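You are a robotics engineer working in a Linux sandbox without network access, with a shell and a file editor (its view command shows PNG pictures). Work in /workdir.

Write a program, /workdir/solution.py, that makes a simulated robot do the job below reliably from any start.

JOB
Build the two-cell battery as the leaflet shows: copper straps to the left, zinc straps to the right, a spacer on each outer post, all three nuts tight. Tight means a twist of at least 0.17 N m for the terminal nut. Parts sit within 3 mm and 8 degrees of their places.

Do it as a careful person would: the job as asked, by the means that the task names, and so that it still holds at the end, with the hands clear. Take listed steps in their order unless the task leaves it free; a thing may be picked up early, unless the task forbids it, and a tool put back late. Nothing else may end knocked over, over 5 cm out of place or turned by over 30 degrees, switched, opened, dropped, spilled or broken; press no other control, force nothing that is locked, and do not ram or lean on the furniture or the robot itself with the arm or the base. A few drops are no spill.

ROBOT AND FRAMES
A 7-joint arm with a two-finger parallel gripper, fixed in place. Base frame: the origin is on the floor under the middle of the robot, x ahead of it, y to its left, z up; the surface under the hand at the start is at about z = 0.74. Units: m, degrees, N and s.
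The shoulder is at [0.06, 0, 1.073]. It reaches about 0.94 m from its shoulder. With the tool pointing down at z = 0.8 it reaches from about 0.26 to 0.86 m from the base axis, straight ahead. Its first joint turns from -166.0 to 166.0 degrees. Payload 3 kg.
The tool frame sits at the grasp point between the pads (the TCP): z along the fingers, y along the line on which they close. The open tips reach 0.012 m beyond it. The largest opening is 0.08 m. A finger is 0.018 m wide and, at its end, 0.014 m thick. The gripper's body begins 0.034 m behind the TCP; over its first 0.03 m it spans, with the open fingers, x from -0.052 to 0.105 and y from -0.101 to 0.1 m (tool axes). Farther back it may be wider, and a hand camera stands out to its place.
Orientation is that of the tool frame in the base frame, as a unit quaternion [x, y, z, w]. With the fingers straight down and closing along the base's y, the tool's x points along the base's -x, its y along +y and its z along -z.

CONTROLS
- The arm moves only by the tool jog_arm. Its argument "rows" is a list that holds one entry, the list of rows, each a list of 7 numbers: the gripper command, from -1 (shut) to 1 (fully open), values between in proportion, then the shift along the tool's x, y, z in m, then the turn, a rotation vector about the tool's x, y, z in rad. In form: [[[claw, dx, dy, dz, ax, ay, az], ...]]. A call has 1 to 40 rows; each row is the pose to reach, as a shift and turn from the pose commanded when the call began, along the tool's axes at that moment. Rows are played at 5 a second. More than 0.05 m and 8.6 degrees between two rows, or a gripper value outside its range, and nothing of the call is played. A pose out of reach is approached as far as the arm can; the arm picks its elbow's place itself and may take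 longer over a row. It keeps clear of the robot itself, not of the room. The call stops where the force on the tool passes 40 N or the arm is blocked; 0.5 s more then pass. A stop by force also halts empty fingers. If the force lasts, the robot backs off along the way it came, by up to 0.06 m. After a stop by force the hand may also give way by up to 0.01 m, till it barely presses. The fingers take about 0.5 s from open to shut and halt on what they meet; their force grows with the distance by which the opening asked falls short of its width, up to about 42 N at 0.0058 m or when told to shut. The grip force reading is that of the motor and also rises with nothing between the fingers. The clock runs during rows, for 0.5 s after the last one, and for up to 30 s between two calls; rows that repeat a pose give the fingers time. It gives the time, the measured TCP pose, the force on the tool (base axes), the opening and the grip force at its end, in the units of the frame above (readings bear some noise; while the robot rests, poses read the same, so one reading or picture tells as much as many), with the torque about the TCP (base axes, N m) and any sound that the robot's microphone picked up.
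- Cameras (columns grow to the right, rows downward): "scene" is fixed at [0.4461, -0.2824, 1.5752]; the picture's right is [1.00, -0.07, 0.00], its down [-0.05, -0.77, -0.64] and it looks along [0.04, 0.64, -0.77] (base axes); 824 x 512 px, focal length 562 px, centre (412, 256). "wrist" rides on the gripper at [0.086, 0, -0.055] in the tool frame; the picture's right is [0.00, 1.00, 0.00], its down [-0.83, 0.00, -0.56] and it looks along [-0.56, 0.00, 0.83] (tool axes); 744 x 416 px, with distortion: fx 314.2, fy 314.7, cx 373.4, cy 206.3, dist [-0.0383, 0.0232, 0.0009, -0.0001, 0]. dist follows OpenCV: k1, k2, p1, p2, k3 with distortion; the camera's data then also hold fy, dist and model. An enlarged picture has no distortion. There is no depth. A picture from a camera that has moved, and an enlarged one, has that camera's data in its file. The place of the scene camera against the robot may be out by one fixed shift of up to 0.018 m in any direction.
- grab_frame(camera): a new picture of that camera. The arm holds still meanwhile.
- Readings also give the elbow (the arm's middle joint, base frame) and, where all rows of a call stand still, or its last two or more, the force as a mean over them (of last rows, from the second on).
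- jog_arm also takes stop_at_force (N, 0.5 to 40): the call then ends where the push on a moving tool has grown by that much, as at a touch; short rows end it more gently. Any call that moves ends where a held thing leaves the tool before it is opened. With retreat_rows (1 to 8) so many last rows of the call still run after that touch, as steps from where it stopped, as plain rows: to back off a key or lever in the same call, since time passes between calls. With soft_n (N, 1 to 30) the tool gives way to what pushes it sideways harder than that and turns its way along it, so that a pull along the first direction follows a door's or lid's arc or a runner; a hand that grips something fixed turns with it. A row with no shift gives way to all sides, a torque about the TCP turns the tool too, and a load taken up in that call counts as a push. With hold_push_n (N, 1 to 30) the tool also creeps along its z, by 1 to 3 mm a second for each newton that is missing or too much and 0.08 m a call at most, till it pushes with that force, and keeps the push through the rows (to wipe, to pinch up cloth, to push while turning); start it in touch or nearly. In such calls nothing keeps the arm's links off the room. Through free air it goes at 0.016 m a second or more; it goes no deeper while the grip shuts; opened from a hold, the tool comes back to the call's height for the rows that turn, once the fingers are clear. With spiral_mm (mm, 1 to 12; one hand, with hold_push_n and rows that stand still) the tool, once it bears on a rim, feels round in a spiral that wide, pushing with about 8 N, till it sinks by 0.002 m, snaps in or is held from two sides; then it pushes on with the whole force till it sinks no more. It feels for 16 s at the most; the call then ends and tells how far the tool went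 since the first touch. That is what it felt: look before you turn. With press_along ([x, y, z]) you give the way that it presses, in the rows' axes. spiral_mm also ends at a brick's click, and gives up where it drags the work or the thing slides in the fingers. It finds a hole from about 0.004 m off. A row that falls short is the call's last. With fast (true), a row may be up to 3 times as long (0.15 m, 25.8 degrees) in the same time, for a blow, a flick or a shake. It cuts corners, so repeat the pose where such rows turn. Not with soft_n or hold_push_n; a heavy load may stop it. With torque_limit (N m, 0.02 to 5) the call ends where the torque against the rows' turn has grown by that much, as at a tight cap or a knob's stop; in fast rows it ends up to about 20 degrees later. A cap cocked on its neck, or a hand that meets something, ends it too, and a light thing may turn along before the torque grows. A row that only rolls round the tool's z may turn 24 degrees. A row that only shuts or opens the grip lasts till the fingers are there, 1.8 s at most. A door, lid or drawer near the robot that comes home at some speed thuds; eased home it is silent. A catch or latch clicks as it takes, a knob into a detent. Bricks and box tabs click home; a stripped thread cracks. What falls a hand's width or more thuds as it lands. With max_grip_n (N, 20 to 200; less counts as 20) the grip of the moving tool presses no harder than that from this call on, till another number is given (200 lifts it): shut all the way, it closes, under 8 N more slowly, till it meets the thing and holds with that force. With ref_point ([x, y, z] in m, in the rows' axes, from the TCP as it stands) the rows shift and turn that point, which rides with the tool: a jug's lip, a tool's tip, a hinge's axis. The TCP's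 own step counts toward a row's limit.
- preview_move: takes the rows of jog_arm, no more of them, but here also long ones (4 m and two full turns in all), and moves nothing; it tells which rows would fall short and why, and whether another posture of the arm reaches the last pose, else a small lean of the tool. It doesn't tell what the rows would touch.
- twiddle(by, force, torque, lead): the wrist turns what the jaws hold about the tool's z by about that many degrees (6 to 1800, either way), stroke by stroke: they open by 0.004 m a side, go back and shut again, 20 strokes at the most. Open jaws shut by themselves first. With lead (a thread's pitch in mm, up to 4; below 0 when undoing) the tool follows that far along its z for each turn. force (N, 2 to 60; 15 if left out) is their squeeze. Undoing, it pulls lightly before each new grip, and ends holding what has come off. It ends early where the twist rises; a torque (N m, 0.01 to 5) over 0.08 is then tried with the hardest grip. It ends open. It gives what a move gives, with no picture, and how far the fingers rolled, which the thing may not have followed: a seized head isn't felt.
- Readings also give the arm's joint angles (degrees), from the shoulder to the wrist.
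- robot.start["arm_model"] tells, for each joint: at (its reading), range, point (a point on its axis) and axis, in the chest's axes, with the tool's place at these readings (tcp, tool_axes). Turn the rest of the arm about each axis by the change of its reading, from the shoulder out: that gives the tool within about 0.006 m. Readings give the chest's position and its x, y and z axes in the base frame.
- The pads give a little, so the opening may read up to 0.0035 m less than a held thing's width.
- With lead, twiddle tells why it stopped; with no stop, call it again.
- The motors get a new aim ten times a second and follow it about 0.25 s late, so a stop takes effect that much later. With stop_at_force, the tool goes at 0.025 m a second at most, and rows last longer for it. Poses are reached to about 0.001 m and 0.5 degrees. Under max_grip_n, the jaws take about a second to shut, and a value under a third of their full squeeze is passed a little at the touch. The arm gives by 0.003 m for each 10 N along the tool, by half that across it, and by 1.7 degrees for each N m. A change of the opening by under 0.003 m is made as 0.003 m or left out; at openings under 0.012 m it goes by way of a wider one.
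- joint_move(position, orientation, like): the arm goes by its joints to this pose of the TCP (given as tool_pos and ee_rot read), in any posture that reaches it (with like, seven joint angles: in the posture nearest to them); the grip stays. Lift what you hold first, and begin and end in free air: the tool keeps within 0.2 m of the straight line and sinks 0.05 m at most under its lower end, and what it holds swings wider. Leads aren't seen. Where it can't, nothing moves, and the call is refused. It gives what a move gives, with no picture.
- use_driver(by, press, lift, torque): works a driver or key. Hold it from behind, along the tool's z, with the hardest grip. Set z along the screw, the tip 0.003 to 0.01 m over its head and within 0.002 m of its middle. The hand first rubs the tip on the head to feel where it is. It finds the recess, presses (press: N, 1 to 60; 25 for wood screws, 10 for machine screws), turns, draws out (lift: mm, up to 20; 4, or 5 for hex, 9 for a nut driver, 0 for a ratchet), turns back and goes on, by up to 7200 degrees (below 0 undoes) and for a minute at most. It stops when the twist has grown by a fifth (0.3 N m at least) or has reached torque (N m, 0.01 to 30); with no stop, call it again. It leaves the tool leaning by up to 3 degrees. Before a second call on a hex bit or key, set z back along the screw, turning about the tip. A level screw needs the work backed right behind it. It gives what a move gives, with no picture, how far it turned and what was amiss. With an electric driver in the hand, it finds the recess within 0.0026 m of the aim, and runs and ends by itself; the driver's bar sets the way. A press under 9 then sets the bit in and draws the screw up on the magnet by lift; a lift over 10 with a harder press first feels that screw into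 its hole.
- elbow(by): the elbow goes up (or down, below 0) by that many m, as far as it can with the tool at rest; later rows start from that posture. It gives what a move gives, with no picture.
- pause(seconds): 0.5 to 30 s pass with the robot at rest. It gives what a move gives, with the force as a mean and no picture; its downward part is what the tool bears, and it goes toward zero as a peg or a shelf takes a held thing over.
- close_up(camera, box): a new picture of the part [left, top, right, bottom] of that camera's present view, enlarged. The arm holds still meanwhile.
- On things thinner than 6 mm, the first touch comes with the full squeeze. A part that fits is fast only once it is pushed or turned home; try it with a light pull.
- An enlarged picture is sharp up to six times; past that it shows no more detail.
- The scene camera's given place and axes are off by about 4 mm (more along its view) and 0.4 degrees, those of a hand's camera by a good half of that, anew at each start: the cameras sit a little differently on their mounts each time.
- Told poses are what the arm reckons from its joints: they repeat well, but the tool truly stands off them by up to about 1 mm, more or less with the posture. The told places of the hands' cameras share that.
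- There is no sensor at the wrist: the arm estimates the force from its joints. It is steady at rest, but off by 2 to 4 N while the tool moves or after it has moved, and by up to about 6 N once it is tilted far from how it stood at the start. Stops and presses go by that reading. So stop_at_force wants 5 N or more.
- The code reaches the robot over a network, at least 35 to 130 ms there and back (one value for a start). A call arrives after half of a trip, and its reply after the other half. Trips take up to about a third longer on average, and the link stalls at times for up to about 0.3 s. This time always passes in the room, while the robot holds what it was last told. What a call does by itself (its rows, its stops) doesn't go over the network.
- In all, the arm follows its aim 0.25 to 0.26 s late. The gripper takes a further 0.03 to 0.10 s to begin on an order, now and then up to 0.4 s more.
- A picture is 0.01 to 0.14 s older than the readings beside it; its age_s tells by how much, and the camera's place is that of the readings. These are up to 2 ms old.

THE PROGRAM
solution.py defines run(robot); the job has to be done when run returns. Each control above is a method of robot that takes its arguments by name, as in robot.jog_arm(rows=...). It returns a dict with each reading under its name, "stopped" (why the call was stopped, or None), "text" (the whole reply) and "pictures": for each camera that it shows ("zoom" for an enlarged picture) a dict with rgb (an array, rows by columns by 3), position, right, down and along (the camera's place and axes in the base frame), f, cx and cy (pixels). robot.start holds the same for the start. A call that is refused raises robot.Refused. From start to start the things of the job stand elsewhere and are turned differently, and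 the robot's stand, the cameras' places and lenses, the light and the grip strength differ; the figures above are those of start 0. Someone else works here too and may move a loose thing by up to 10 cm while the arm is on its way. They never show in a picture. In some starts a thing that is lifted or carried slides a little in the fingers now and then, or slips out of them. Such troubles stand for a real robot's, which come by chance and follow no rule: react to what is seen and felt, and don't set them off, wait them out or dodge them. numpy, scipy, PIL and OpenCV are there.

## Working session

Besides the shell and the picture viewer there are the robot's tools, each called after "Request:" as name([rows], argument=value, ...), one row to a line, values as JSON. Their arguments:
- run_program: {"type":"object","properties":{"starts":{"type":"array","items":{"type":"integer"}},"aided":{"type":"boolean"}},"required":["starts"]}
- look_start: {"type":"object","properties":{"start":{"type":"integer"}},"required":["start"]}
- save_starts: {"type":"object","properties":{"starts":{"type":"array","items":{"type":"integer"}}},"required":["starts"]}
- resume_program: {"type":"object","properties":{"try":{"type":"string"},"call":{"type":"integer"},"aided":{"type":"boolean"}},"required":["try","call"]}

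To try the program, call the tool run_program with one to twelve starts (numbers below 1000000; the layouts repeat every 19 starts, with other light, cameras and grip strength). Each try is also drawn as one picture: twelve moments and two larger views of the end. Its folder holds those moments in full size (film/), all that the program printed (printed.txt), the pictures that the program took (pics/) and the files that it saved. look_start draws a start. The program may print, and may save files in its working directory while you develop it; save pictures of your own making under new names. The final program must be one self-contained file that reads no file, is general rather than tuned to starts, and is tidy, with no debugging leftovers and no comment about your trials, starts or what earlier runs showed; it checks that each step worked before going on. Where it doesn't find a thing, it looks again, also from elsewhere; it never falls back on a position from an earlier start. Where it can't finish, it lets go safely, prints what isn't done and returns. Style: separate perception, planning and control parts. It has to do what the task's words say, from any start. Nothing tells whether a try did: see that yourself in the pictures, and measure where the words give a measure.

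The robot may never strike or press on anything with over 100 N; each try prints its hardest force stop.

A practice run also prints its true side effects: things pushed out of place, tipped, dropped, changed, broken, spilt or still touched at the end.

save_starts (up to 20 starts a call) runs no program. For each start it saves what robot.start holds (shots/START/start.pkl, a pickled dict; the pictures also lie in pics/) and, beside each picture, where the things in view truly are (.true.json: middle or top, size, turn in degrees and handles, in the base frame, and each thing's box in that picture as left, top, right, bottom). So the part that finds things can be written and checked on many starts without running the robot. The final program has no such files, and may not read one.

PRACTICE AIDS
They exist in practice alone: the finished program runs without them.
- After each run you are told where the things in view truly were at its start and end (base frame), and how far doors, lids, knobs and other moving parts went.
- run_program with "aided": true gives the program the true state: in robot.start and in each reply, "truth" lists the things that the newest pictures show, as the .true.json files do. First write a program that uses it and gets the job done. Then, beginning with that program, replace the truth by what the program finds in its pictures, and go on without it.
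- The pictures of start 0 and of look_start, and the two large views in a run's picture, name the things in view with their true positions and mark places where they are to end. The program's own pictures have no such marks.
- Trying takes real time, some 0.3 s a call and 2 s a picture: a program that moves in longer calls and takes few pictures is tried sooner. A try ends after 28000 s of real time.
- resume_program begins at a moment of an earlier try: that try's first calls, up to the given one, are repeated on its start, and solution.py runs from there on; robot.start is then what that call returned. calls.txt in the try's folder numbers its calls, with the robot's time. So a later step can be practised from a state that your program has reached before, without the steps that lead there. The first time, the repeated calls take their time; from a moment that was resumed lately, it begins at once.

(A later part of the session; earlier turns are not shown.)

```bash
cd /workdir; cat dev/src/45_grasps.py
```

```text
# ======================================================================================
# Planning: where the parts belong, and how to hold them
# ======================================================================================

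@dataclass
class Seat:
    """A part's place in the base's frame.

    Post is the x of the stud that it goes over, early how far above its place it is let go,
    and depth how far it goes down from where the stud or hole begins.
    """
    name: str
    shape: Shape
    pose: np.ndarray
    post: float = None
    early: float = 0.0
    depth: float = 0.0

    def __post_init__(self):
        if self.post is not None:
            lug = self.shape.lug
            self.depth = STUD_TOP - self.pose[2, 3] - self.early - (lug.low if lug else 0.0)


SOCKET = Seat("hole in the block", ROD, pose(), depth=BLOCK.body.high[2] - SOCKET_FLOOR)


def leaflet_steps():
    """The seats, in the leaflet's order. A nut's seat is the start of its thread."""
    cells = (("left", -POST_PITCH / 2), ("right", POST_PITCH / 2))
    posts = (("left", -POST_PITCH), ("middle", 0.0), ("right", POST_PITCH))
    floor, layer = BASE_TOP + JAR.body.floor, SPACER.body.high

    def in_cells(shape, z, strap=0, depth=0.0):
        facing = turn(UP, 90.0 - 90.0 * strap)
        return [Seat(f"{side} {shape.name}", shape, pose((x, 0.0, z), facing),
                     x + strap * STRAP_REACH if strap else None, depth=depth) for side, x in cells]

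    def on_posts(shape, heights, early=0.0):
        return [Seat(f"{side} {shape.name}", shape, pose((x, 0.0, FLANGE_TOP + z)), x, early)
                for (side, x), z in zip(posts, heights) if z is not None]

    return [*in_cells(JAR, BASE_TOP, depth=SEAT_TOP - BASE_TOP),
            *in_cells(SLEEVE, floor, strap=-1),
            *in_cells(POT, floor),
            *on_posts(SPACER, (layer, None, 0.0), early=0.004),
            *in_cells(ROD, floor + POT.body.floor, strap=1),
            *on_posts(NUT, [2 * layer + THREAD] * 3)]


FINGER_GAP = 0.005
TURNS = pose(rotation=turn(UP, np.arange(0.0, 360.0, 15.0)))
DETOUR_COST = 6.0
PUSH = 0.035


@dataclass
class Transfer:
    """Takes a part to a target pose, on a seat or not.

    Grip is the tool's pose on the part, and jaws are the openings that go with it.
    """
    part: Thing
    grip: np.ndarray = None
    jaws: tuple = None
    target: np.ndarray = None
    cost: float = np.inf
    seat: Seat = None


def openings(shape):
    """The jaws' opening on the part, and just clear of it."""
    return 2 * shape.body.radius, min(2 * (shape.body.radius + FINGER_GAP), WIDEST)


def body_grips(shape):
    """Ways to hold a part across its body."""
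    body, tilts = shape.body, np.r_[10, 20, 30, 38, 42, 45, 52, 60, 90, 128, 135, 142, 160]
    pitch, depth, offset = grid(np.r_[0, tilts, -tilts, 180],
                                np.array([3.5, 5.5, 8, 10.5, 13, 18, 26, 36, 48]) / 1000,
                                np.array([0, 3, -3, 6, -6, 8.5, -8.5]) / 1000).T
    sin, cos = np.abs(heading(90.0 - pitch)[:, :2].T)
    inset = depth - PAD_HALF * sin - (PAD_TIP - PAD_BACK) / 2 * cos
    z = np.where(np.abs(pitch) <= 90, body.high - inset, body.low + inset)
    tools = backed_off(pose(np.column_stack([offset, 0 * z, z]), hand_rotation(0.0, pitch)),
                       (PAD_TIP + PAD_BACK) / 2)
    line = apply(invert(tools), grid([-0.0012, 0.0012], [0.0], steps(body.low, body.high, 0.0005)))
    on_pad = (np.abs(line[..., 0]) < PAD_HALF) & (line[..., 2] > PAD_BACK) & (
        line[..., 2] < PAD_TIP - 0.001)
    height = body.high - body.low
    held = on_pad.reshape(len(tools), 2, -1).mean(axis=2).min(axis=1) * height / min(height, 0.017)
    cost = (6.0 * np.maximum(1.0 - held, 0.0) ** 2 + 80.0 * np.abs(offset) + 10.0 * depth
            + 0.4 * (pitch % 180 != 0))
    return [(cost[k], pose(), tools[k], openings(shape)) for k in np.flatnonzero(held > 0.35)]


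def lug_grips(lug):
    """Ways to hold a part by the faces of its lug, for when its body is hard to get at."""
    jaws = lug.high - lug.low, lug.high - lug.low + 2 * FINGER_GAP
    return [(DETOUR_COST + 200.0 * back, pose(lug.middle),
             backed_off(pose(rotation=turn(EY, 90.0) @ turn(UP, side)), back), jaws)
            for side in (90.0, -90.0) for back in (0.004, 0.009)]


@cache
def grips(shape):
    """Cost, centre, tool pose from there and jaws of the grips on a part, the best first."""
    return sorted(body_grips(shape) + (lug_grips(shape.lug) if shape.lug else []),
                  key=lambda grip: grip[0])


def fouls_hand(shape, tools, shut, wide):
    """Which of a stack of grips have some of the part in the way of the hand."""
    points = apply(invert(tools), shape.hull)
    in_way = np.zeros(points.shape[:2], bool)
    for box in HAND + fingers(shut + 0.0025, wide):
        beside = (points[..., :2] < np.subtract(box.low[:2], 0.001)) | (
            points[..., :2] > np.add(box.high[:2], 0.001))
        in_way |= ~beside.any(axis=2) & (points[..., 2] < box.high[2] + 0.0005)
    return in_way.any(axis=1)


def blindness(shape, tools):
    """The cost of a stack of grips from which the camera sees little of the part's lug."""
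    marks = np.concatenate([shape.lug.ring(radius, z, 6)[0] for radius, z in (
        (shape.lug.radius, shape.lug.high), (0.003, shape.lug.low - 0.012))])
    in_hand, eye = apply(invert(tools), marks), CAMERA_MOUNT[:3, 3]
    seen = apply(invert(CAMERA_MOUNT), in_hand)
    hidden = (np.abs(seen[..., :2]) > seen[..., 2:] * FIELD_OF_VIEW).any(axis=2)
    points = in_hand.reshape(-1, 3)
    for box in fingers(*[openings(shape)[0]] * 2):
        hidden |= box.blocks(points, unit(eye - points)).reshape(hidden.shape)
    share, askew = hidden.mean(axis=1), wrap(bearing(apply(tools, eye)))
    return np.where(share > 0.5, np.inf, 5.0 * share + (askew / 90) ** 2)


def hand_cost(tools, jaws, ground, cost):
    """Adds how tight it is to come to a stack of tool poses and to leave them."""
    above = backed_off(tools).reshape(-1, 4, 4)
    above[:, 2, 3] = np.maximum(above[:, 2, 3], CARRY_Z + 0.03)
    cost = np.where(strain(above).reshape(cost.shape) > 0.5, np.inf, cost)
    for distance, weight in ((0.0, 1.0), (0.02, 0.2), (BACK_OFF, 0.2)):
        open_ = np.isfinite(cost)
        if open_.any():
            back = backed_off(tools[open_], distance)
            cost[open_] += weight * crowding(back, ground, *jaws)
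    return cost


def levelled(T):
    """The turn about a part's axis after which its y axis is level."""
    return pose(rotation=turn(UP, bearing(T[2, :3]) if lean(T) > 5 else 0.0))


def plan_transfer(part, targets, ground, costs=0.0, threaded=False):
    """The best way to take a part to one of the targets, which may have costs of their own.

    A round part may end turned about its axis. A lug to be threaded has to be in sight.
    """
    shape, best = part.shape, Transfer(part)
    turns = levelled(part.pose) @ TURNS
    for flaw, centre, grip, jaws in grips(shape):
        if flaw >= best.cost:
            break
        holds = centre @ turns @ grip
        take = flaw + posture_cost(part.pose @ holds)
        holds, take = holds[take < best.cost], take[take < best.cost]
        if not len(holds):
            continue
        kinds = grip[None] if shape.round else holds
        ends = targets @ kinds[:, None]
        put = costs + posture_cost(ends.reshape(-1, 4, 4), steady=True).reshape(len(kinds), -1)
        take[take + put.min(axis=1) >= best.cost] = np.inf
        if np.isinf(take).all():
            continue
        take += np.where(fouls_hand(shape, kinds, *jaws), np.inf, 0.0)
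        take += blindness(shape, holds) if threaded else 0.0
        take = hand_cost(part.pose @ holds, jaws, ground, take)
        put[(take.min() if shape.round else take[:, None]) + put >= best.cost] = np.inf
        total = take[:, None] + hand_cost(ends, jaws, ground, put)
        k, j = np.unravel_index(total.argmin(), total.shape)
        if total[k, j] < best.cost:
            target = ends[0 if shape.round else k, j] @ invert(holds[k])
            best = Transfer(part, holds[k], jaws, target, total[k, j])
    return best


def openness(scene, ground):
    """Places on the table, and how much room each has, less what it lies out of easy reach."""
    depth, half = scene.table_size / [1, 2]
    spots = apply(scene.table, grid(steps(0.09, depth - 0.15, 0.02),
                                    steps(0.15 - half, half - 0.15, 0.02), [TABLE_Z]))
    radii = np.arange(0.0, 0.15, 0.01)
    around = (heading(np.arange(0.0, 360.0, 10.0))[:, None] * radii[:, None])
    heights = ground.height(spots[:, None, None] + around, level=2) - TABLE_Z
    room = np.where(heights > 0.002, radii + 0.5 * np.maximum(0.06 - heights, 0.0), 0.15)
    room = np.where((heights[..., :5] > 0.002).any(axis=(1, 2)), -1.0, room.min(axis=(1, 2)))
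    return spots, room - np.maximum(np.abs(span(spots, SHOULDER) - 0.55) - 0.1, 0.0)


def free_spots(scene, ground, count=4):
    """The most open places on the table, the best first."""
    (spots, worth), chosen = openness(scene, ground), []
    while len(chosen) < count:
        chosen.append(spots[worth.argmax()])
        worth[span(spots, chosen[-1]) < 0.08] = -np.inf
    return chosen


def resting_on(spot, shape, stances):
    """Poses of a part that is set down on a spot in some stances, turned any way."""
    hull = shape.hull @ np.swapaxes(stances, 1, 2)
    foot = np.column_stack([(stances @ shape.middle)[:, :2], hull[..., 2].min(axis=1)])
    return (pose(spot) @ TURNS @ pose(-foot, stances)[:, None]).reshape(-1, 4, 4)


def raising_cost(shape, places, ground):
    """How hard it would be to stand a part up from each of the places where it lies."""
    top, yaw = apply(places, shape.body.high * UP) + 0.012 * UP, bearing(places[:, :3, 2])
    tools = pose(top, hand_rotation(yaw, -45.0)), pose(top, hand_rotation(yaw + 180.0, 45.0))
    return np.min([hand_cost(T, openings(shape), ground, posture_cost(T)) for T in tools], axis=0)


def parking_places(shape, spot, scene, ground):
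    """Poses in which a part can be left for later, and what that costs later on.

    A rod stands safely only in a hole of its block. A part that is laid down a little askew
    settles by itself.
    """
    askew = grid([0.0, 15.0] if shape is NUT else [0.0],
                 [0.0, -25.0, 25.0, -50.0, 50.0] if shape.lug else [0.0])
    lying = resting_on(spot, shape, np.concatenate(
        [lying_stances(shape, 90.0 + tilt) @ turn(UP, roll) for tilt, roll in askew]))
    settling = np.repeat(np.abs(askew) @ [1 / 3, 1 / 8], len(lying) // len(askew))
    if shape is ROD:
        standing = (np.reshape(scene.free_sockets(), (-1, 1, 4, 4)) @ TURNS).reshape(-1, 4, 4)
        points = shape.hull[shape.hull[:, 2] > SOCKET.depth + 0.005]
    else:
        leans = [0.0, 12.0, -12.0] + [180.0] * shape.round
        standing, points = resting_on(spot, shape, turn(EY, leans)), shape.hull
    places = np.r_[standing, lying]
    costs = np.r_[np.minimum(lean(standing) / 3.0, 5 * DETOUR_COST),
                  2 * DETOUR_COST + settling + raising_cost(shape, lying, ground)]
    room = np.r_[ground.headroom(standing, points), ground.headroom(lying, shape.hull)][:, 2]
    return places, np.where(room < -0.001, np.inf, costs + DETOUR_COST)


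def plan_parking(part, scene, ignored=()):
    """The best way to set a part down in the open, unless it rests there like that already."""
    ground, for_hand = Ground(scene, [part]), Ground(scene, [part, *ignored])
    best, parked = Transfer(part), False
    for spot in free_spots(scene, ground):
        places, costs = parking_places(part.shape, spot, scene, ground)
        parked |= span(apply(part.pose, part.shape.middle), spot) < 0.03
        if parked:
            alike = places[:, :3, 2] @ part.pose[:3, 2] > 0.8
            costs[alike | (lean(places) > lean(part.pose) + 10.0)] = np.inf
        usable = costs < best.cost
        if usable.any():
            option = plan_transfer(part, places[usable], for_hand, costs[usable])
            best = min(best, option, key=lambda transfer: transfer.cost)
        if best.cost < 5 * DETOUR_COST:
            break
    return best


def plan_set_down(load, scene):
    """Where a part can be set down as the hand holds it now, with the least fall."""
    ground = Ground(scene)
    places, costs = parking_places(load.shape, free_spots(scene, ground)[0], scene, ground)
    tools = places @ invert(load.pose)
    tips = ground.headroom(tools, finger_points(*openings(load.shape), 0.005))
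    fall = np.maximum(-np.minimum(tips, body_room(tools, ground))[:, 1], 0.0)
    best = np.argmin(posture_cost(tools) + np.minimum(costs, 50.0) + 500.0 * fall)
    return shifted(places[best], fall[best] * UP)


def plan_part(part, seat, base, scene, ignored):
    """The best way to take a part to a seat, or to a place from where that is easier."""
    target, threaded = shifted(base @ seat.pose, seat.early * UP), part.shape.lug is not None
    direct = plan_transfer(part, target[None] if threaded else target @ TURNS,
                           Ground(scene, [part, *ignored]), threaded=threaded)
    direct.seat = seat
    if direct.cost < DETOUR_COST + 2.0:
        return direct
    return min(direct, plan_parking(part, scene, ignored), key=lambda transfer: transfer.cost)


def hinders(thing, transfer, scene):
    """Whether a thing is in the way of the hand or the part, at either end of a transfer."""
    ground, shape = Ground(replace(scene, things=[thing]), walls=0.0), transfer.part.shape
    ground.maps[ground.maps < TABLE_Z + 0.001] = 0.0
    places = np.array([transfer.part.pose, transfer.target])
    tight = hand_cost(places @ transfer.grip, transfer.jaws, ground, np.zeros(2))
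    return bool(np.isinf(tight).any() or (ground.headroom(places, shape.skin)[:, 1] < -0.003).any())


def plan_step(seat, base, scene, clearing=False):
    """The next transfer toward filling a seat, or None if there is none.

    A part that lies on the base goes first, and so does another that is in the way. With
    clearing, parts that only hinder the hand are put aside too, if that is easily done.
    """
    loose = [thing for shape in PARTS for thing in scene.loose(shape)]
    options = [plan_part(part, seat, base, scene, loose if clearing else [])
               for part in scene.loose(seat.shape)]
    options = [option for option in options if np.isfinite(option.cost)]
    for option in sorted(options, key=lambda o: (not on_base(o.part, base), o.cost)):
        for thing in loose:
            if thing is not option.part and hinders(thing, option, scene):
                aside = plan_parking(thing, scene)
                if aside.cost < (2 * DETOUR_COST if clearing else np.inf):
                    return aside
        if not clearing:
            return option
    return None


def hemmed_in(part, ways, scene, ground):
    """For each way to push a part: how much is in its path, and how far from the open it ends.

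    No push may take it toward the table's near edge, or out to the end of the arm's reach.
    """
    hull = apply(part.pose, part.shape.hull)
    paths = hull + ways[:, None, None] * steps(0.2 * PUSH, 1.4 * PUSH, 0.01)[:, None, None]
    blocked = ground.maps[ground.cells(paths)] > hull[:, 2].min() + 0.003
    end = hull.mean(axis=0) + 2 * PUSH * ways
    on_table = apply(invert(scene.table), end)[:, 0] > 0.04
    in_reach = span(end, SHOULDER) < max(span(hull.mean(axis=0), SHOULDER) + 0.015, 0.75)
    spots, worth = openness(scene, ground)
    cost = (blocked.mean(axis=(1, 2)) @ [40.0, 20.0, 10.0, 10.0, 10.0]
            + 25.0 * (span(end[:, None], spots) - 2.0 * worth).min(axis=1))
    return np.where(on_table & in_reach, cost, np.inf)


def plan_push(part, scene):
    """The two poses between which the shut fingertips push a part toward the open, or None."""
    ground, body = Ground(scene, [part]), apply(part.pose, part.shape.body.hull(0.003))
    middle, angles = apply(part.pose, part.shape.middle), np.arange(0.0, 360.0, 15.0)
    k, gap, side, pitch = grid(np.arange(len(angles)), steps(-0.008, 0.016, 0.004),
                               [0.0, 90.0, 180.0, 270.0], [0.0, 25.0, 45.0]).T
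    angle = angles[k.astype(int)]
    behind = ((middle - body) @ heading(angle).T).max(axis=0) + PAD_HALF
    start, halfway, end = (
        backed_off(pose(middle + heading(angle) * (along - behind)[:, None],
                        hand_rotation(angle + side, pitch)), PAD_TIP)
        for along in (-gap, PUSH / 2, PUSH))
    lift = np.zeros(len(start))
    for tools, below in ((start, Ground(scene)), (halfway, ground), (end, ground)):
        lift = np.max([lift, 0.001 - below.headroom(tools, finger_points(0.0, 0.0, 0.005))[:, 0],
                       0.004 - body_room(tools, below)[:, 1]], axis=0)
    start, end = (shifted(tools, np.outer(lift, UP)) for tools in (start, end))
    share = lift / (body[:, 2].max() - middle[2])
    cost = (hemmed_in(part, heading(angles), scene, ground)[k.astype(int)] + 3.0 * share
            + posture_cost(start) + posture_cost(end) - 20.0 * gap)
    best = np.argmin(np.where(share < 0.72, cost, np.inf))
    return (start[best], end[best]) if share[best] < 0.72 and np.isfinite(cost[best]) else None


def plan_sounding(jar, scene):
    """The tool's pose that has the shut fingertips just inside a standing jar."""
    mouth = apply(jar.pose, JAR.body.high * UP)
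    tools = pose(mouth + (PAD_TIP - 0.006) * UP, hand_rotation(0.0)) @ TURNS
    return tools[np.argmin(posture_cost(tools) + crowding(tools, Ground(scene, [jar]), 0.0, 0.0))]


def plan_twiddle(foot):
    """The upright grip on a nut on its stud, with the wrist wound back for long strokes."""
    return pose(foot + (NUT.body.high + PAD_TIP - 0.009) * UP,
                hand_rotation(azimuth(foot) + ROLL_MIDDLE + ROLL_RANGE / 2))


def on_base(part, base):
    return bool((BASE.body.distance(apply(invert(base) @ part.pose, part.shape.hull) * [1, 1, 0])
                 < 0.001).any())


def sits(part, seat, base):
    """Whether a part is on its seat, well within what the job allows."""
    if part.shape is not seat.shape:
        return False
    off = invert(base @ seat.pose) @ part.pose
    play = part.shape.lug is None and seat.post is not None
    aside = span(apply(off, [np.zeros(3), 2 * part.shape.middle]), 0.0).max()
    low = -THREAD if part.shape is NUT else 0.0
    yaw = bearing(off[:3, 0]) if part.shape.lug else 0.0
    return bool(aside < (0.003 if play else 0.0023) and low - 0.003 < off[2, 3] < 0.003
                and lean(off) < 6.0 and abs(yaw) < 5.0)
```

```bash
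cd /workdir; cat dev/src/40_planning.py; cat dev/src/20_shapes.py
```

```text
# ======================================================================================
# Planning: reach, clearance, routes, places to look from
# ======================================================================================

SHOULDER = np.array([0.06, 0.0, 1.073])
ARM_STRETCH, WRIST_OFFSET, WRIST_TO_TOOL = 0.719, 0.088, 0.207
ROLL_MIDDLE, ROLL_RANGE, WRIST_BEND = 45.0, 152.0, 130.0
MOST_TILT = 56.0
WIDEST = 0.08
PAD_HALF, PAD_BACK, PAD_TIP = 0.009, -0.008, 0.012
CAMERA_MOUNT = pose((0.086, 0.0, -0.055), turn(EY, -34.2) @ turn(UP, 90.0))
FIELD_OF_VIEW = np.array([1.1, 0.62])
CARRY_Z = TABLE_Z + 0.14
BACK_OFF = 0.055

HAND = [Box("hand", (-0.022, -0.102, -0.060), (0.022, 0.102, -0.034)),
        Box("hand", (-0.031, -0.102, -0.105), (0.031, 0.102, -0.060)),
        Box("hand", (-0.052, -0.018, -0.090), (-0.022, 0.018, -0.044)),
        Box("hand", (0.070, -0.017, -0.110), (0.107, 0.017, -0.048)),
        Box("hand", (0.022, -0.017, -0.110), (0.070, 0.017, -0.075))]
WRIST = Tube("hand", 0.058, -0.26, -0.105)
HAND_POINTS = np.concatenate([box.hull(0.011) for box in HAND] + [WRIST.hull(0.02)])
KNUCKLE_POINTS = Tube("arm", 0.052, -0.057, 0.130, x=WRIST_OFFSET).hull(0.012)


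def fingers(shut, wide):
    """Boxes that hold the fingers at all openings from shut to wide."""
    boxes = []
    for half, inner, outer, back, front in ((PAD_HALF, 0.0, 0.0145, PAD_BACK, PAD_TIP),
                                            (0.0100, 0.004, 0.022, -0.020, PAD_BACK),
                                            (0.0110, 0.006, 0.028, -0.036, -0.020)):
        near, far = shut / 2 + inner, wide / 2 + outer
        boxes += [Box("hand", (-half, near, back), (half, far, front)),
                  Box("hand", (-half, -far, back), (half, -near, front))]
    return boxes


@cache
def finger_points(shut, wide, step):
    return np.concatenate([box.hull(step) for box in fingers(shut, wide)])


def hand_rotation(yaw, pitch=0.0):
    """Fingers down, camera looking along yaw; pitch swings the fingers that way too."""
    return turn(UP, yaw) @ turn(EY, -np.asarray(pitch, float)) @ np.diag([-1.0, 1.0, -1.0])


def azimuth(point):
    return bearing(point - SHOULDER)


def backed_off(T, distance=BACK_OFF):
    return T @ pose((0.0, 0.0, -distance))


def swing_and_yaw(T):
    """The hand's swing away from straight down, and its yaw within the wrist's range."""
    z = T[..., :3, 2]
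    swing = unit(np.cross(z, UP)) * np.arccos(np.clip(-z[..., 2:], -1.0, 1.0))
    level = Rotation.from_rotvec(-swing).as_matrix() @ T[..., :3, :3]
    return swing, wrap(bearing(-level[..., 0]), azimuth(T[..., :3, 3]) + ROLL_MIDDLE)


def posture(T):
    """For a stack of tool poses: the arm's spare reach, the wrist's roll and the hand's tilt.

    A wrist that is bent far back needs some bend in the elbow too, which costs reach.
    """
    z, place = T[:, :3, 2], T[:, :3, 3]
    flange = place - WRIST_TO_TOOL * z - SHOULDER
    axial = (flange * z).sum(axis=1)
    radial = np.linalg.norm(flange - axial[:, None] * z, axis=1) - WRIST_OFFSET
    bend = np.maximum(np.arctan2(radial, axial) - np.radians(WRIST_BEND), 0.0)
    spare = ARM_STRETCH - np.hypot(axial, radial) - bend ** 2 / 2.3
    roll = np.abs(swing_and_yaw(T)[1] - azimuth(place) - ROLL_MIDDLE)
    return spare, roll, 180.0 - lean(T)


def strain(T):
    """How far tool poses are past the limits for planning. Up to 1, the arm still gets there."""
    spare, roll, tilt = posture(T)
    wrist = span(apply(T, -WRIST_TO_TOOL * UP), SHOULDER)
    return np.max([(0.002 - spare) / 0.003, (roll - ROLL_RANGE) / 8.0, (tilt - MOST_TILT) / 10.0,
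                   (0.25 - span(T[:, :3, 3], SHOULDER)) / 0.03,
                   np.minimum((0.33 - wrist) / 0.05, (tilt - 35.0) / 10.0)], axis=0)


def posture_cost(T, steady=False):
    """How awkward a stack of tool poses is for the arm; infinite if out of reach.

    Where the hand has to be steady, its tilt counts double.
    """
    spare, roll, tilt = posture(T)
    cost = ((1 + steady) * (tilt / 35.0) ** 2 + 2.0 * np.maximum(1.0 - spare / 0.02, 0.0) ** 2
            + 0.2 * (roll / ROLL_RANGE) ** 2 + np.maximum(roll - 135.0, 0.0) / 15.0)
    return np.where(strain(T) > 0.0, np.inf, cost)


def body_room(T, ground):
    """The headroom of the hand's body and of the knuckle, in which the forearm ends.

    The knuckle's axis lies across the arm and the tool, and it stands out to the left.
    """
    z, left = T[:, :3, 2], heading(azimuth(T[:, :3, 3]) + 90.0)
    inward = unit(np.cross(left, z))
    knuckle = pose(apply(T, -WRIST_TO_TOOL * UP), np.stack([inward, -z, np.cross(z, inward)], -1))
    return np.minimum(ground.headroom(T, HAND_POINTS),
                      ground.headroom(knuckle, KNUCKLE_POINTS, walls=False))


def crowding(T, ground, shut, wide):
    """How tight it is for the hand at a stack of poses; infinite if it would hit."""
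    tips = finger_points(shut, wide, 0.005)
    tight_tips = ground.headroom(T, tips) < [0.0002, 0.001, 0.0015, 0.0015, 0.0015]
    tight_body = body_room(T, ground) < [0.0, 0.002, 0.005, 0.009, 0.014]
    cost = tight_tips @ [0.0, 1.0, 0.3, 0.1, 0.0] + tight_body @ [0.0, 0.0, 1.0, 0.4, 0.15]
    for barred in ground.barred:
        cost[(span(T[:, :3, 3], barred[:3, 3]) < 0.02) & (separation(T, barred)[1] < 20.0)] = np.inf
    return np.where(tight_tips[:, 0] | tight_body[:, 1], np.inf, cost)


def blend(start, goal, shares, turns):
    """Poses between two, with separate progress for the place and for the rotation."""
    (swing0, yaw0), (swing1, yaw1) = swing_and_yaw(start), swing_and_yaw(goal)
    swing = Rotation.from_rotvec(swing0 + np.outer(turns, swing1 - swing0)).as_matrix()
    place = start[:3, 3] + np.outer(shares, goal[:3, 3] - start[:3, 3])
    return pose(place, swing @ hand_rotation(yaw0 + turns * (yaw1 - yaw0)))


def route(start, goal, scene, load=np.zeros((0, 3))):
    """Legs that go up, across and down, clear of all things. None if there is no way."""
    ground = Ground(scene, walls=TABLE_Z)
    points = np.concatenate([HAND_POINTS, finger_points(0.0, WIDEST, 0.01), load])
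    s = np.linspace(0.0, 1.0, 61)
    detour = apply(scene.table, (0.15, 0.0, 0.0)) - (start[:3, 3] + goal[:3, 3]) / 2
    ways = []
    turning = (0.0, 1.0), (0.0, 0.5), (0.5, 1.0), (0.3, 0.7)
    for bow, (begin, end) in itertools.product((0.0, 0.5, 1.0), turning):
        path = blend(start, goal, s, np.clip((s - begin) / (end - begin), 0.0, 1.0))
        path = shifted(path, bow * np.outer(np.sin(np.pi * s), detour * [1, 1, 0]))
        swept = apply(path, points)
        over_parts = CARRY_Z - swept[..., 2].min(axis=1)
        over_ground = 0.012 - ground.headroom(path, points)[:, 2]
        need = path[:, 2, 3] + np.maximum(over_parts, over_ground)
        need = np.minimum(np.maximum.accumulate(need), np.maximum.accumulate(need[::-1])[::-1])
        path[:, 2, 3] = np.maximum(need, path[:, 2, 3])
        beyond = scene.overhang(swept).max(axis=1)
        beyond = beyond.max() - max(beyond[0], beyond[-1], -0.004)
        strained = max(strain(path).max() - max(strain(start[None])[0], 0.0), 0.0)
        if beyond < 0.005 and strained < 1.0:
            ways.append((path[:, 2, 3].max() + 0.05 * (bow + strained), len(ways), path))
            if over_ground.max() < over_parts.max() + 0.02 and not strained:
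                break
    if not ways:
        return None
    path = min(ways)[2]
    return [np.array([start, path[0]]), path, np.array([path[-1], goal])]


def vantage(point, distance, ground, yaw=None, slant=15.0):
    """A free tool pose from which the camera looks at the point, near that yaw and slant."""
    yaw = azimuth(point) if yaw is None else yaw
    turns, slants = grid(np.arange(-180.0, 180.0, 15.0), np.arange(0.0, 61.0, 7.5)).T
    eye = hand_rotation(yaw + turns, slants - 34.2) @ CAMERA_MOUNT[:3, :3]
    T = pose(point - distance * eye[..., 2], eye) @ invert(CAMERA_MOUNT)
    cost = 0.3 * posture_cost(T) + np.abs(turns) / 40.0 + np.abs(slants - slant) / 10.0
    points = np.concatenate([HAND_POINTS, finger_points(0.0, WIDEST, 0.01)])
    cost[ground.headroom(T, points)[:, -1] < 0.02] = np.inf
    return T[cost.argmin()] if np.isfinite(cost.min()) else None


# ======================================================================================
# The shapes of the kit
# ======================================================================================

def slab(start, ray, low, high):
    """The stretch of each ray that lies between two bounds."""
    ray = np.where(np.abs(ray) < 1e-9, 1e-9, ray)
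    a, b = (low - start) / ray, (high - start) / ray
    return np.minimum(a, b), np.maximum(a, b)


def shared(*stretches):
    """The length that stretches of rays have in common, from just past their start."""
    begins, ends = zip(*stretches)
    return np.maximum(np.min(ends, axis=0) - np.maximum(np.max(begins, axis=0), 3e-4), 0.0)


@dataclass
class Tube:
    """Upright tube, or a solid cylinder if it has no bore. A floor closes the bore.

    Bevel and sink are the chamfers of its outer and inner rims; a floor has none.
    """
    material: str
    radius: float
    low: float
    high: float
    bore: float = 0.0
    floor: float = 0.0
    x: float = 0.0
    bevel: float = 0.0
    sink: float = 0.0

    @property
    def middle(self):
        return np.array([self.x, 0.0, (self.low + self.high) / 2])

    def distance(self, p):
        """Signed distance to the outer hull."""
        side = np.hypot(p[..., 0] - self.x, p[..., 1]) - self.radius
        end = np.maximum(self.low - p[..., 2], p[..., 2] - self.high)
        outside = np.hypot(np.maximum(side, 0), np.maximum(end, 0))
        return outside + np.minimum(np.maximum(side, end), 0)

    def blocks(self, start, ray):
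        """Which rays of sight run through the wall."""
        if self.material == "glass":
            return np.zeros(len(start), bool)
        flat, way = start[:, :2] - [self.x, 0.0], ray[:, :2]
        speed = (way ** 2).sum(axis=1) + 1e-12
        nearest = -(flat * way).sum(axis=1) / speed
        gap = ((flat + way * nearest[:, None]) ** 2).sum(axis=1)
        outer, inner = (np.sqrt(np.maximum(r * r - gap, 0.0) / speed)
                        for r in (self.radius, self.bore))
        cut = max(self.bevel, self.sink)
        solid = slab(start[:, 2], ray[:, 2], self.low + cut, self.high - cut)
        hollow = slab(start[:, 2], ray[:, 2], self.low + max(cut, self.floor), self.high - cut)
        return (shared(solid, (nearest - outer, nearest + outer))
                - shared(hollow, (nearest - inner, nearest + inner))) > 3e-4

    def ring(self, radius, z, count):
        out = heading(np.arange(count) * 360.0 / count)
        return out * radius + [self.x, 0.0, z], out

    def edges(self, step):
        """Rows of point, tangent and the normals of the two faces that meet there."""
        corners = []
        for z, up in ((self.high, 1), (self.low, -1)):
            rims = [(self.radius, self.bevel, 1)]
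            if self.bore and (up > 0 or not self.floor):
                rims.append((self.bore, self.sink, -1))
            for radius, cut, side in rims:
                if cut and (up > 0 or not self.floor):
                    corners.append((radius - side * cut, z, (0, up), (side, up)))
                    corners.append((radius, z - up * cut, (side, up), (side, 0)))
                else:
                    corners.append((radius, z, (0, up), (side, 0)))
        rows = []
        for radius, z, *normals in corners:
            p, out = self.ring(radius, z, max(10, int(6.3 * (radius + 0.006) / step)))
            faces = [unit(side * out + up * UP) for side, up in normals]
            rows.append(np.stack([p, np.cross(UP, out), *faces], axis=1))
        return np.concatenate(rows)

    def outline(self, eye, step):
        """The two lines along which the side is seen edge-on, for one eye or many."""
        to_eye = (eye - [self.x, 0.0, 0.0]) * [1, 1, 0]
        far = np.maximum(np.linalg.norm(to_eye, axis=-1, keepdims=True), 1e-6)
        c = np.minimum(self.radius / far, 1.0)
        toward, across = to_eye / far * c, np.cross(UP, to_eye / far) * np.sqrt(1 - c * c)
        count = int((self.high - self.low) / step)
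        z = self.low + (self.high - self.low) * (np.arange(count) + 0.5) / max(count, 1)
        axis = np.outer(z, UP) + [self.x, 0.0, 0.0]
        return np.concatenate([axis + self.radius * (toward + s * across)[..., None, :]
                               for s in (1, -1)], axis=-2)

    def core(self, step):
        """A few points inside the wall."""
        levels = np.clip(round((self.high - self.low) / step), 1, 5)
        heights = self.low + (self.high - self.low) * (np.arange(levels) + 0.5) / levels
        return np.concatenate([self.ring((self.radius + self.bore) / 2, z, 5)[0] for z in heights])

    def hull(self, step):
        rings = [(self.radius, z) for z in steps(self.low, self.high, step)]
        rings += itertools.product(steps(0.0, self.radius, step)[:-1], (self.low, self.high))
        return np.concatenate([self.ring(r, z, 1 + int(6.3 * r / step))[0] for r, z in rings])


@dataclass
class Box:
    material: str
    low: tuple
    high: tuple

    @property
    def middle(self):
        return np.add(self.low, self.high) / 2

    def distance(self, p):
        q = np.maximum(np.subtract(self.low, p), np.subtract(p, self.high))
        return np.linalg.norm(np.maximum(q, 0), axis=-1) + np.minimum(q.max(axis=-1), 0)

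    def blocks(self, start, ray):
        begins, ends = slab(start, ray, np.array(self.low), np.array(self.high))
        return shared(*zip(begins.T, ends.T)) > 3e-4

    def edges(self, step):
        rows, axes = [], np.eye(3)
        for a, sb, sc in itertools.product(range(3), (-1, 1), (-1, 1)):
            b, c = (a + 1) % 3, (a + 2) % 3
            count = int((self.high[a] - self.low[a]) / step)
            for k in range(count):
                p = np.where(sb * axes[b] + sc * axes[c] > 0, self.high, self.low)
                p[a] += (self.high[a] - self.low[a]) * (k + 0.5) / count
                rows.append([p, axes[a], sb * axes[b], sc * axes[c]])
        return np.array(rows).reshape(-1, 4, 3)

    def outline(self, eye, step):
        return np.zeros(eye.shape[:-1] + (0, 3))

    def core(self, step):
        size = np.subtract(self.high, self.low)
        counts = np.clip(np.round(size / min(step, size.max() / 4)), 1, 4)
        return self.low + size * grid(*[(np.arange(n) + 0.5) / n for n in counts])

    def hull(self, step):
        p = grid(*[steps(a, b, step) for a, b in zip(self.low, self.high)])
        return p[self.distance(p) > -1e-6]


@dataclass(eq=False)
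class Shape:
    """A rigid thing: origin under its axis, z up, x toward its strap if it has one.

    The first piece is the body. Fine edges are sampled at the given step. Marks are the
    indices of the pieces by whose colour it is spotted, the most telling first.
    """
    name: str
    pieces: list
    step: float
    lug: Tube = None
    marks: tuple = (0,)

    @property
    def body(self):
        return self.pieces[0]

    @property
    def middle(self):
        return self.body.middle

    @cached_property
    def hull(self):
        return np.concatenate([piece.hull(4 * self.step) for piece in self.pieces])

    @cached_property
    def skins(self):
        return [piece.hull(0.0025).astype(np.float32) for piece in self.pieces]

    @cached_property
    def skin(self):
        return np.concatenate(self.skins)

    @cached_property
    def size(self):
        return np.linalg.norm(self.hull - self.middle, axis=1).max()

    @cached_property
    def fine_edges(self):
        return self.edges(self.step)

    @cached_property
    def coarse_edges(self):
        return self.edges(4 * self.step)

    @cached_property
    def cores(self):
        """For each material, points that lie within it."""
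        materials = dict.fromkeys(piece.material for piece in self.pieces)
        return {m: np.concatenate([p.core(12 * self.step) for p in self.pieces if p.material == m])
                for m in materials}

    @property
    def round(self):
        return isinstance(self.body, Tube) and not self.lug

    def edges(self, step):
        """The edges of all pieces, but for those that are buried in another piece."""
        rows = []
        for piece in self.pieces:
            edges = piece.edges(step)
            beside = edges[:, 0] + 3e-4 * (edges[:, 2] + edges[:, 3])
            gaps = [other.distance(beside) for other in self.pieces if other is not piece]
            rows.append(edges[np.min(gaps + [np.ones(len(edges))], axis=0) > 0])
        return np.concatenate(rows)

    def blocks(self, start, ray):
        return np.any([piece.blocks(start, ray) for piece in self.pieces], axis=0)

    def distance(self, p):
        return np.min([piece.distance(p) for piece in self.pieces], axis=0)


def lug_at(top):
    return Tube("brass", 0.009, top - 0.004, top, bore=0.00347, sink=0.0007, x=STRAP_REACH)


TABLE_Z = 0.74
POST_PITCH, STRAP_REACH = 0.100, 0.050
THREAD, THREAD_LEAD = 0.006, 0.001
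BASE_TOP, SEAT_TOP, FLANGE_TOP, STUD_TOP = 0.012, 0.0226, 0.102, 0.121

SLEEVE_LUG, ROD_LUG = lug_at(0.090), lug_at(0.090)
JAR = Shape("jar", [Tube("glass", 0.0294, 0.0, 0.058, bore=0.0275, floor=0.004)], 0.002)
SLEEVE = Shape("copper sleeve", [
    Tube("copper", 0.0245, 0.0, 0.070, bore=0.0237),
    Box("copper", (0.0227, -0.006, 0.070), (0.0243, 0.006, 0.0888)),
    Box("copper", (0.0227, -0.006, 0.0872), (0.0420, 0.006, 0.0888)),
    SLEEVE_LUG], 0.0015, lug=SLEEVE_LUG)
POT = Shape("porous pot", [
    Tube("clay", 0.017, 0.0, 0.083, bore=0.0139, floor=0.004, bevel=0.0015, sink=0.0015)], 0.0015)
ROD = Shape("zinc rod", [
    Tube("steel", 0.007, 0.0, 0.105, bevel=0.001),
    Box("steel", (0.006, -0.005, 0.087), (0.042, 0.005, 0.089)),
    ROD_LUG], 0.0012, lug=ROD_LUG, marks=(2, 0))
SPACER = Shape("spacer", [Tube("steel", 0.01005, 0.0, 0.004, bore=0.00347, sink=0.0007)], 0.0008)
NUT = Shape("nut", [
    Tube("brass", 0.01156, 0.004, 0.014, bore=0.0033, bevel=0.001),
    Tube("brass", 0.008, 0.0, 0.004, bore=0.0033)], 0.0008)

PARTS = (JAR, SLEEVE, POT, ROD, SPACER, NUT)

POST_PIECES = [Tube("brass", 0.010, FLANGE_TOP - 0.005, FLANGE_TOP),
               Tube("brass", 0.003, FLANGE_TOP, STUD_TOP, bevel=0.001),
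               Tube("black", 0.009, BASE_TOP, FLANGE_TOP - 0.005)]
POST = Shape("post", POST_PIECES, 0.0008)
BASE = Shape("base", [
    Box("dark wood", (-0.1446, -0.0496, 0.0), (0.1446, 0.0496, BASE_TOP)),
    Box("red", (-0.118, -0.045, BASE_TOP), (-0.082, -0.027, BASE_TOP + 0.0002)),
    *[Tube("black", 0.036, BASE_TOP, SEAT_TOP, bore=0.032, x=x) for x in (-0.05, 0.05)],
    *[Tube(t.material, t.radius, t.low, t.high, x=x * POST_PITCH, bevel=t.bevel)
      for t in POST_PIECES for x in (-1, 0, 1)]], 0.002)
BOARD = Shape("parts board", [
    Box("wood", (-0.125, -0.024, 0.0), (0.125, 0.024, 0.008)),
    *[Box("pedestal", (x - 0.005, -0.020, 0.008), (x + 0.005, 0.020, 0.016))
      for x in (0.05, 0.10)]], 0.003)
BLOCK = Shape("rod block", [Box("wood", (-0.05, -0.05, 0.0), (0.05, 0.05, 0.04))], 0.003)
SOCKET_FLOOR = 0.005
LEAFLET = Shape("leaflet", [Box("print", (0.0, -0.21, 0.0), (0.001, 0.21, 0.326))], 0.005)
LEAFLET_LEAN = 35.6
```

```bash
cd /workdir; for f in $(grep -l -E "^== (left|right) spacer direct.*depth 0.0035.* 0.75[5-7]" runs/*/log.txt); do echo "$f $(grep -E "^== (left|right) spacer" $f | awk '{printf "%s %s %s; ", $8,$12,$14}') :: $(grep -A4 -E '^== (left|middle|right) nut' $f | grep -E '^  locate nut' | awk '{printf "%s%s; ", $6,$7}')"; done; cat dev/src/25_scene.py; cat dev/bench.py | head -60
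```

```text
runs/013_start47/log.txt 0.0035 0/0 68/44; 0.0035 0/0 43/47;  :: [0.2-0.4; [-0.2-0.7; [-1.0-0.7; [-0.5-0.8; [-0.20.7; 
runs/014_start3/log.txt 0.0035 0/0 56/39; 0.0035 0/0 2/44; 0.0035 0/0 2/44;  :: [1.9-1.8; [-0.0-0.1; [0.6-1.4; [-0.4-0.8; 
runs/014_start8/log.txt 0.0055 0/0 5/44; 0.0035 0/0 71/44; 0.0035 0/0 5/48; 0.0035 0/0 5/48;  :: [-0.4-0.6; [-0.4-1.2; [-0.10.4; [-0.10.4; [-0.4-0.8; [-0.8-0.5; [-0.4-1.1; [-1.0-1.2; [-1.7-1.7; [0.1-1.0; [-0.6-2.1; 
runs/020_start63/log.txt 0.0055 0/0 45/44; 0.0035 0/0 39/50;  :: [-1.0-1.7; [0.10.2; [1.2-1.5; [0.0-0.0; [-0.4-0.8; [-0.00.0; [-2.90.8; [-0.00.0; 
runs/020_start68/log.txt 0.0035 0/0 52/50; 0.0035 0/0 43/38;  :: [-0.01.0; [-0.00.0; [-0.1-1.0; [-0.0-0.0; [0.2-1.7; [0.00.0; [0.20.0; [-1.20.3; [0.80.1; [-0.00.1; [0.7-0.3; [-0.10.2; [-0.2-0.2; [-0.0-0.1; [0.30.4; [-1.70.3; [-0.1-0.1; [0.4-0.1; [0.2-0.0; [0.0-0.2; [-0.3-0.1; [0.10.0; [0.10.1; [-0.1-0.3; [0.10.6; [-2.00.5; 
runs/021_start61/log.txt 0.0055 0/0 19/40; 0.0055 0/0 56/40; 0.0035 0/0 44/41; 0.0035 0/0 43/41; 0.0035 0/0 44/41;  :: 
runs/026_start135/log.txt 0.0035 0/0 72/49; 0.0035 0/0 47/39;  :: [0.00.3; [-0.00.0; [0.20.7; [0.00.0; [-0.20.1; [0.00.0; 
runs/029_start155/log.txt 0.0035 0/0 56/39; 0.0035 0/0 2/43;  :: [2.3-3.1; [-0.00.1; [0.3-1.0; [-0.00.1; [1.2-1.8; [0.10.1; 
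runs/029_start158/log.txt 0.0055 0/0 30/44; 0.0035 0/0 69/44; 0.0035 0/0 45/50;  :: [1.0-0.9; [0.0-0.0; [0.4-0.3; [-0.00.0; [0.2-0.4; [0.00.0; [-0.0-0.5; [-0.1-0.1; 
runs/029_start160/log.txt 0.0035 0/0 70/44; 0.0035 0/0 5/48;  :: [-0.5-0.2; [-0.0-0.0; [-0.6-0.9; [-0.0-0.0; [0.1-0.5; [0.00.0; [-0.70.2; [0.00.0; [0.3-0.6; [-0.00.0; 
runs/029_start165/log.txt 0.0055 0/0 24/48; 0.0055 0/0 47/48; 0.0035 0/0 40/40; 0.0035 0/0 40/40;  :: [5.0-0.6; [-0.00.1; [-0.0-0.1; [0.0-0.1; [0.4-0.6; [-0.1-0.1; [0.1-0.4; [-0.00.0; 
runs/029_start168/log.txt 0.0035 0/0 55/39; 0.0035 0/0 46/42;  :: [-0.2-0.1; [0.00.1; [-0.80.3; [0.0-0.0; [-0.1-2.1; [0.00.0; [-0.10.2; [0.00.0; 
runs/030_start156/log.txt 0.0035 0/0 59/39; 0.0035 0/0 49/41;  :: [0.3-1.7; [0.00.0; [-2.0-2.4; [0.0-0.0; [-0.10.1; [0.00.1; [-0.8-0.3; [-0.0-0.0; [0.30.3; [-0.2-1.8; 
runs/030_start167/log.txt 0.0035 0/0 49/44; 0.0055 0/0 14/47;  :: [0.9-0.7; [-0.00.0; [0.2-1.8; [-0.00.0; [0.1-0.1; [-0.0-0.0; [0.6-0.2; [-0.00.0; 
runs/030_start170/log.txt 0.0035 0/0 58/44; 0.0055 0/0 18/45;  :: [-1.6-1.1; [-0.00.2; [1.1-0.6; [-0.00.0; [0.4-0.7; [-0.00.1; [0.5-0.3; [-0.2-0.2; [0.1-0.9; [-0.1-0.1; 
runs/034_start180/log.txt 0.0035 0/0 73/44; 0.0055 0/0 23/47;  :: [-0.1-0.2; [-0.0-0.0; [0.5-0.3; [0.00.0; [0.1-0.7; [-0.1-0.1; [0.30.8; [-0.3-1.8; 
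runs/039_start187/log.txt 0.0035 0/0 55/39; 0.0035 0/0 46/42;  :: [-3.2-2.4; [-0.00.0; [-2.6-2.5; [0.0-0.1; [-1.30.2; [-0.0-0.0; 
runs/039_start188/log.txt 0.0055 0/0 17/51; 0.0055 0/0 12/52; 0.0041 4/10 20/37; 0.0035 0/0 50/52;  :: [0.30.1; [-0.00.1; [0.10.1; [0.00.0; [0.00.1; [0.00.2; [-0.4-0.3; [0.00.1; [-1.3-0.7; [0.10.1; [0.3-0.2; [0.10.1; 
runs/039_start190/log.txt 0.0035 0/0 71/49; 0.0035 0/0 46/52;  :: [1.3-1.0; [-0.00.1; [0.0-0.3; [-0.0-0.1; [0.7-0.8; [-0.1-0.1; 
runs/039_start192/log.txt 0.0035 0/0 72/49; 0.0035 0/0 47/39;  :: [-0.60.3; [-0.0-0.0; [-0.20.6; [0.1-0.1; [-0.91.0; [0.2-0.3; [0.00.0; 
# ======================================================================================
# What is known of the scene
# ======================================================================================

@dataclass(eq=False)
class Thing:
    shape: Shape
    pose: np.ndarray
    settled: bool = False


@dataclass
class Scene:
    """The table's origin is the middle of its near edge, and its x points away.

    Sockets are the poses in the block from which rods have been drawn. Barred are tool poses
    that the arm has failed to get to.
    """
    table: np.ndarray
    table_size: np.ndarray
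    things: list = field(default_factory=list)
    sockets: list = field(default_factory=list)
    barred: list = field(default_factory=list)

    def all(self, shape):
        return [thing for thing in self.things if thing.shape is shape]

    def loose(self, shape):
        return [thing for thing in self.all(shape) if not thing.settled]

    def take(self, part):
        self.things.remove(part)
        if part.shape is ROD and lean(part.pose) < 10.0 and part.pose[2, 3] < TABLE_Z + 0.012:
            self.sockets.append(upright(part.pose, SOCKET.depth * UP))

    def free_sockets(self):
        rods = [rod.pose[:3, 3] for rod in self.all(ROD)]
        return [T for T in self.sockets if all(span(T[:3, 3], rod) > 0.01 for rod in rods)]

    def overhang(self, points):
        """How far points lie beyond the table's sides or its far edge."""
        local = apply(invert(self.table), points)
        return np.maximum(local[..., 0] - self.table_size[0],
                          np.abs(local[..., 1]) - self.table_size[1] / 2)

    def besides(self, *left_out):
        return [(t.shape, t.pose) for t in self.things if t not in left_out]


class Ground:
    """Height map of the table and what stands on it, widened by several margins.

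    Whatever clears the map can also be lifted straight up. Beyond the table there may
    be walls, except on the robot's side.
    """
    CELL, WALL = 0.002, 2.0
    MARGINS = np.array([0.002, 0.004, 0.008, 0.014, 0.022], np.float32)

    def __init__(self, scene, without=(), walls=WALL):
        self.barred = scene.barred
        self.frame = invert(scene.table @ pose((-0.2, -0.7, 0.0)))
        heights = np.full((int(1.2 / self.CELL), int(1.4 / self.CELL)), walls, np.float32)
        self.shape = heights.shape
        depth, half = scene.table_size / [1, 2]
        heights[:round((0.2 + depth) / self.CELL),
                round((0.7 - half) / self.CELL):round((0.7 + half) / self.CELL)] = TABLE_Z
        heights[:round(0.17 / self.CELL)] = TABLE_Z
        for thing in scene.things:
            if thing not in without:
                points = apply(thing.pose, thing.shape.skin)
                np.maximum.at(heights.ravel(), self.cells(points), points[:, 2])
        discs = [cv2.getStructuringElement(cv2.MORPH_ELLIPSE, (2 * round(m / self.CELL) + 1,) * 2)
                 for m in self.MARGINS]
        self.maps = np.stack([cv2.dilate(heights, disc).ravel() for disc in discs], axis=1)

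    def cells(self, points):
        frame = self.frame.astype(points.dtype)
        xy = (points[..., :2] @ frame[:2, :2].T + frame[:2, 3]) / self.CELL
        row, column = (np.clip(xy[..., k].astype(np.int32), 0, self.shape[k] - 1) for k in (0, 1))
        return row * self.shape[1] + column

    def height(self, points, level=0):
        return self.maps[self.cells(points), level]

    def headroom(self, T, points, walls=True):
        """For each pose and margin, the least height of the points over the map."""
        room = [np.zeros((0, len(self.MARGINS)))]
        for first in range(0, len(T), 128):
            placed = apply(T[first:first + 128].astype(np.float32), points)
            heights = self.maps[self.cells(placed)]
            if not walls:
                heights[heights == self.WALL] = TABLE_Z
            room.append((placed[..., 2:] - heights).min(axis=1))
        return np.concatenate(room)


"""Offline benchmark of the searches for lost parts, from the harness's logs."""
import sys; sys.path.insert(0,'/workdir/dev')
from tools import *
import re,os
cv2.setNumThreads(1)
TN={'jar':'battery jar','copper sleeve':'copper sleeve','porous pot':'porous pot','zinc rod':'zinc rod','spacer':'spacer washer','nut':'terminal nut'}
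S={s.name:s for s in (*PARTS,BASE,BOARD,BLOCK,LEAFLET)}
def view_of(name):
    p=pickle.load(open(name+'.pkl','rb')); p['rgb']=cv2.imread(name+'.png')[:,:,::-1].copy()
    cam=Camera(); cam.seat=p['seat']; cam.cast=p['cast']; T=pose(p['tp'],p['tR'])
    corners=[grid(*zip(np.add(b.low,-.0007),np.add(b.high,.0007))) for b in fingers(p['w'],p['w'])]
    v=View(p,cam,[apply(T,c) for c in corners]); v.truth=p['truth'] or []; return v
def centres(s,T):
    P=apply(T,s.hull); return np.array([(P.min(0)+P.max(0))/2,apply(T,(s.hull.min(0)+s.hull.max(0))/2)])
def cases():
    out=[]
    for log in sorted(glob.glob('/workdir/runs/0[2-9]*/log.txt')):
        d=os.path.dirname(log); looks=[]; fresh=False; n=0; scene=None; at=None; first=True; count=0
        for line in open(log):
            m=re.match(r'#(\d+)',line)
            if m: n=int(m.group(1))
            m=re.match(r'#\d+ look (v\d+) f=(\d+)',line)
            if m:
                if not fresh: looks=[]
                looks.append(m.group(1)); fresh=True
            elif line.startswith('  locate') or line.startswith('  search'): fresh=False
            if line.startswith('==') and ' at [' in line:
                scene='scene.pkl' if first else 'scene_%d.pkl'%n; first=False; count=0
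                at=[float(x) for x in line.split(' at [')[1].split(']')[0].split()]
            if 'PUSH' in line: scene=scene
            m=re.match(r'  search (.*?) anyhow',line)
            if m and scene and len(looks)>=2 and os.path.exists(d+'/'+scene):
                count+=1
                if count<=3: out.append((d,scene,at,m.group(1),list(looks)))
    return out
def load(case):
    d,scene,at,name,looks=case; shape=S[name]
    sc=pickle.load(open(d+'/'+scene,'rb'))
    scene=Scene(sc['table'],sc['size'],[Thing(S[n],T,s) for (n,T),s in zip(sc['things'],sc.get('settled') or [False]*99)])
    part=min((t for t in scene.things if t.shape in PARTS),key=lambda t:np.linalg.norm(t.pose[:3,3]-at))
    if part.shape is not shape: return None
    scene.things.remove(part)
    views=[view_of(d+'/'+v) for v in looks]
    tr={tuple(t['centre']):t for v in views for t in v.truth if t['name']==TN[name]}
    lost=[t for t in tr.values() if all(np.linalg.norm(centres(shape,k.pose)-t['centre'],axis=1).min()>.007 for k in scene.all(shape))]
    near=None
    if len(views)==2:
        v=views[0]; near=(v.eye+v.pose[:3,2]*(v.eye[2]-.77)/-v.pose[2,2],.22)
    return shape,scene,views,lost,near
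if __name__=='__main__':
    part,of=int(sys.argv[1]),int(sys.argv[2]); only=sys.argv[3:] 
    for k,case in enumerate(cases()):
        if k%of!=part or (only and case[3] not in only and str(k) not in only): continue
        try: c=load(case)
        except Exception as e: print(k,'skip',e); continue
        if not c: continue
        shape,scene,views,lost,near=c; t=time.time()
        fits=[f for f in search(shape,views,scene,near,True,4) if not clashes(shape,f.pose[None],scene)[0]]
        def err(f): return min([np.linalg.norm(centres(shape,f.pose)-x['centre'],axis=1).min() for x in lost]+[1])
        res='none' if not fits else 'OK' if err(fits[0])<.008 else 'later' if any(err(f)<.008 for f in fits) else 'WRONG'
```

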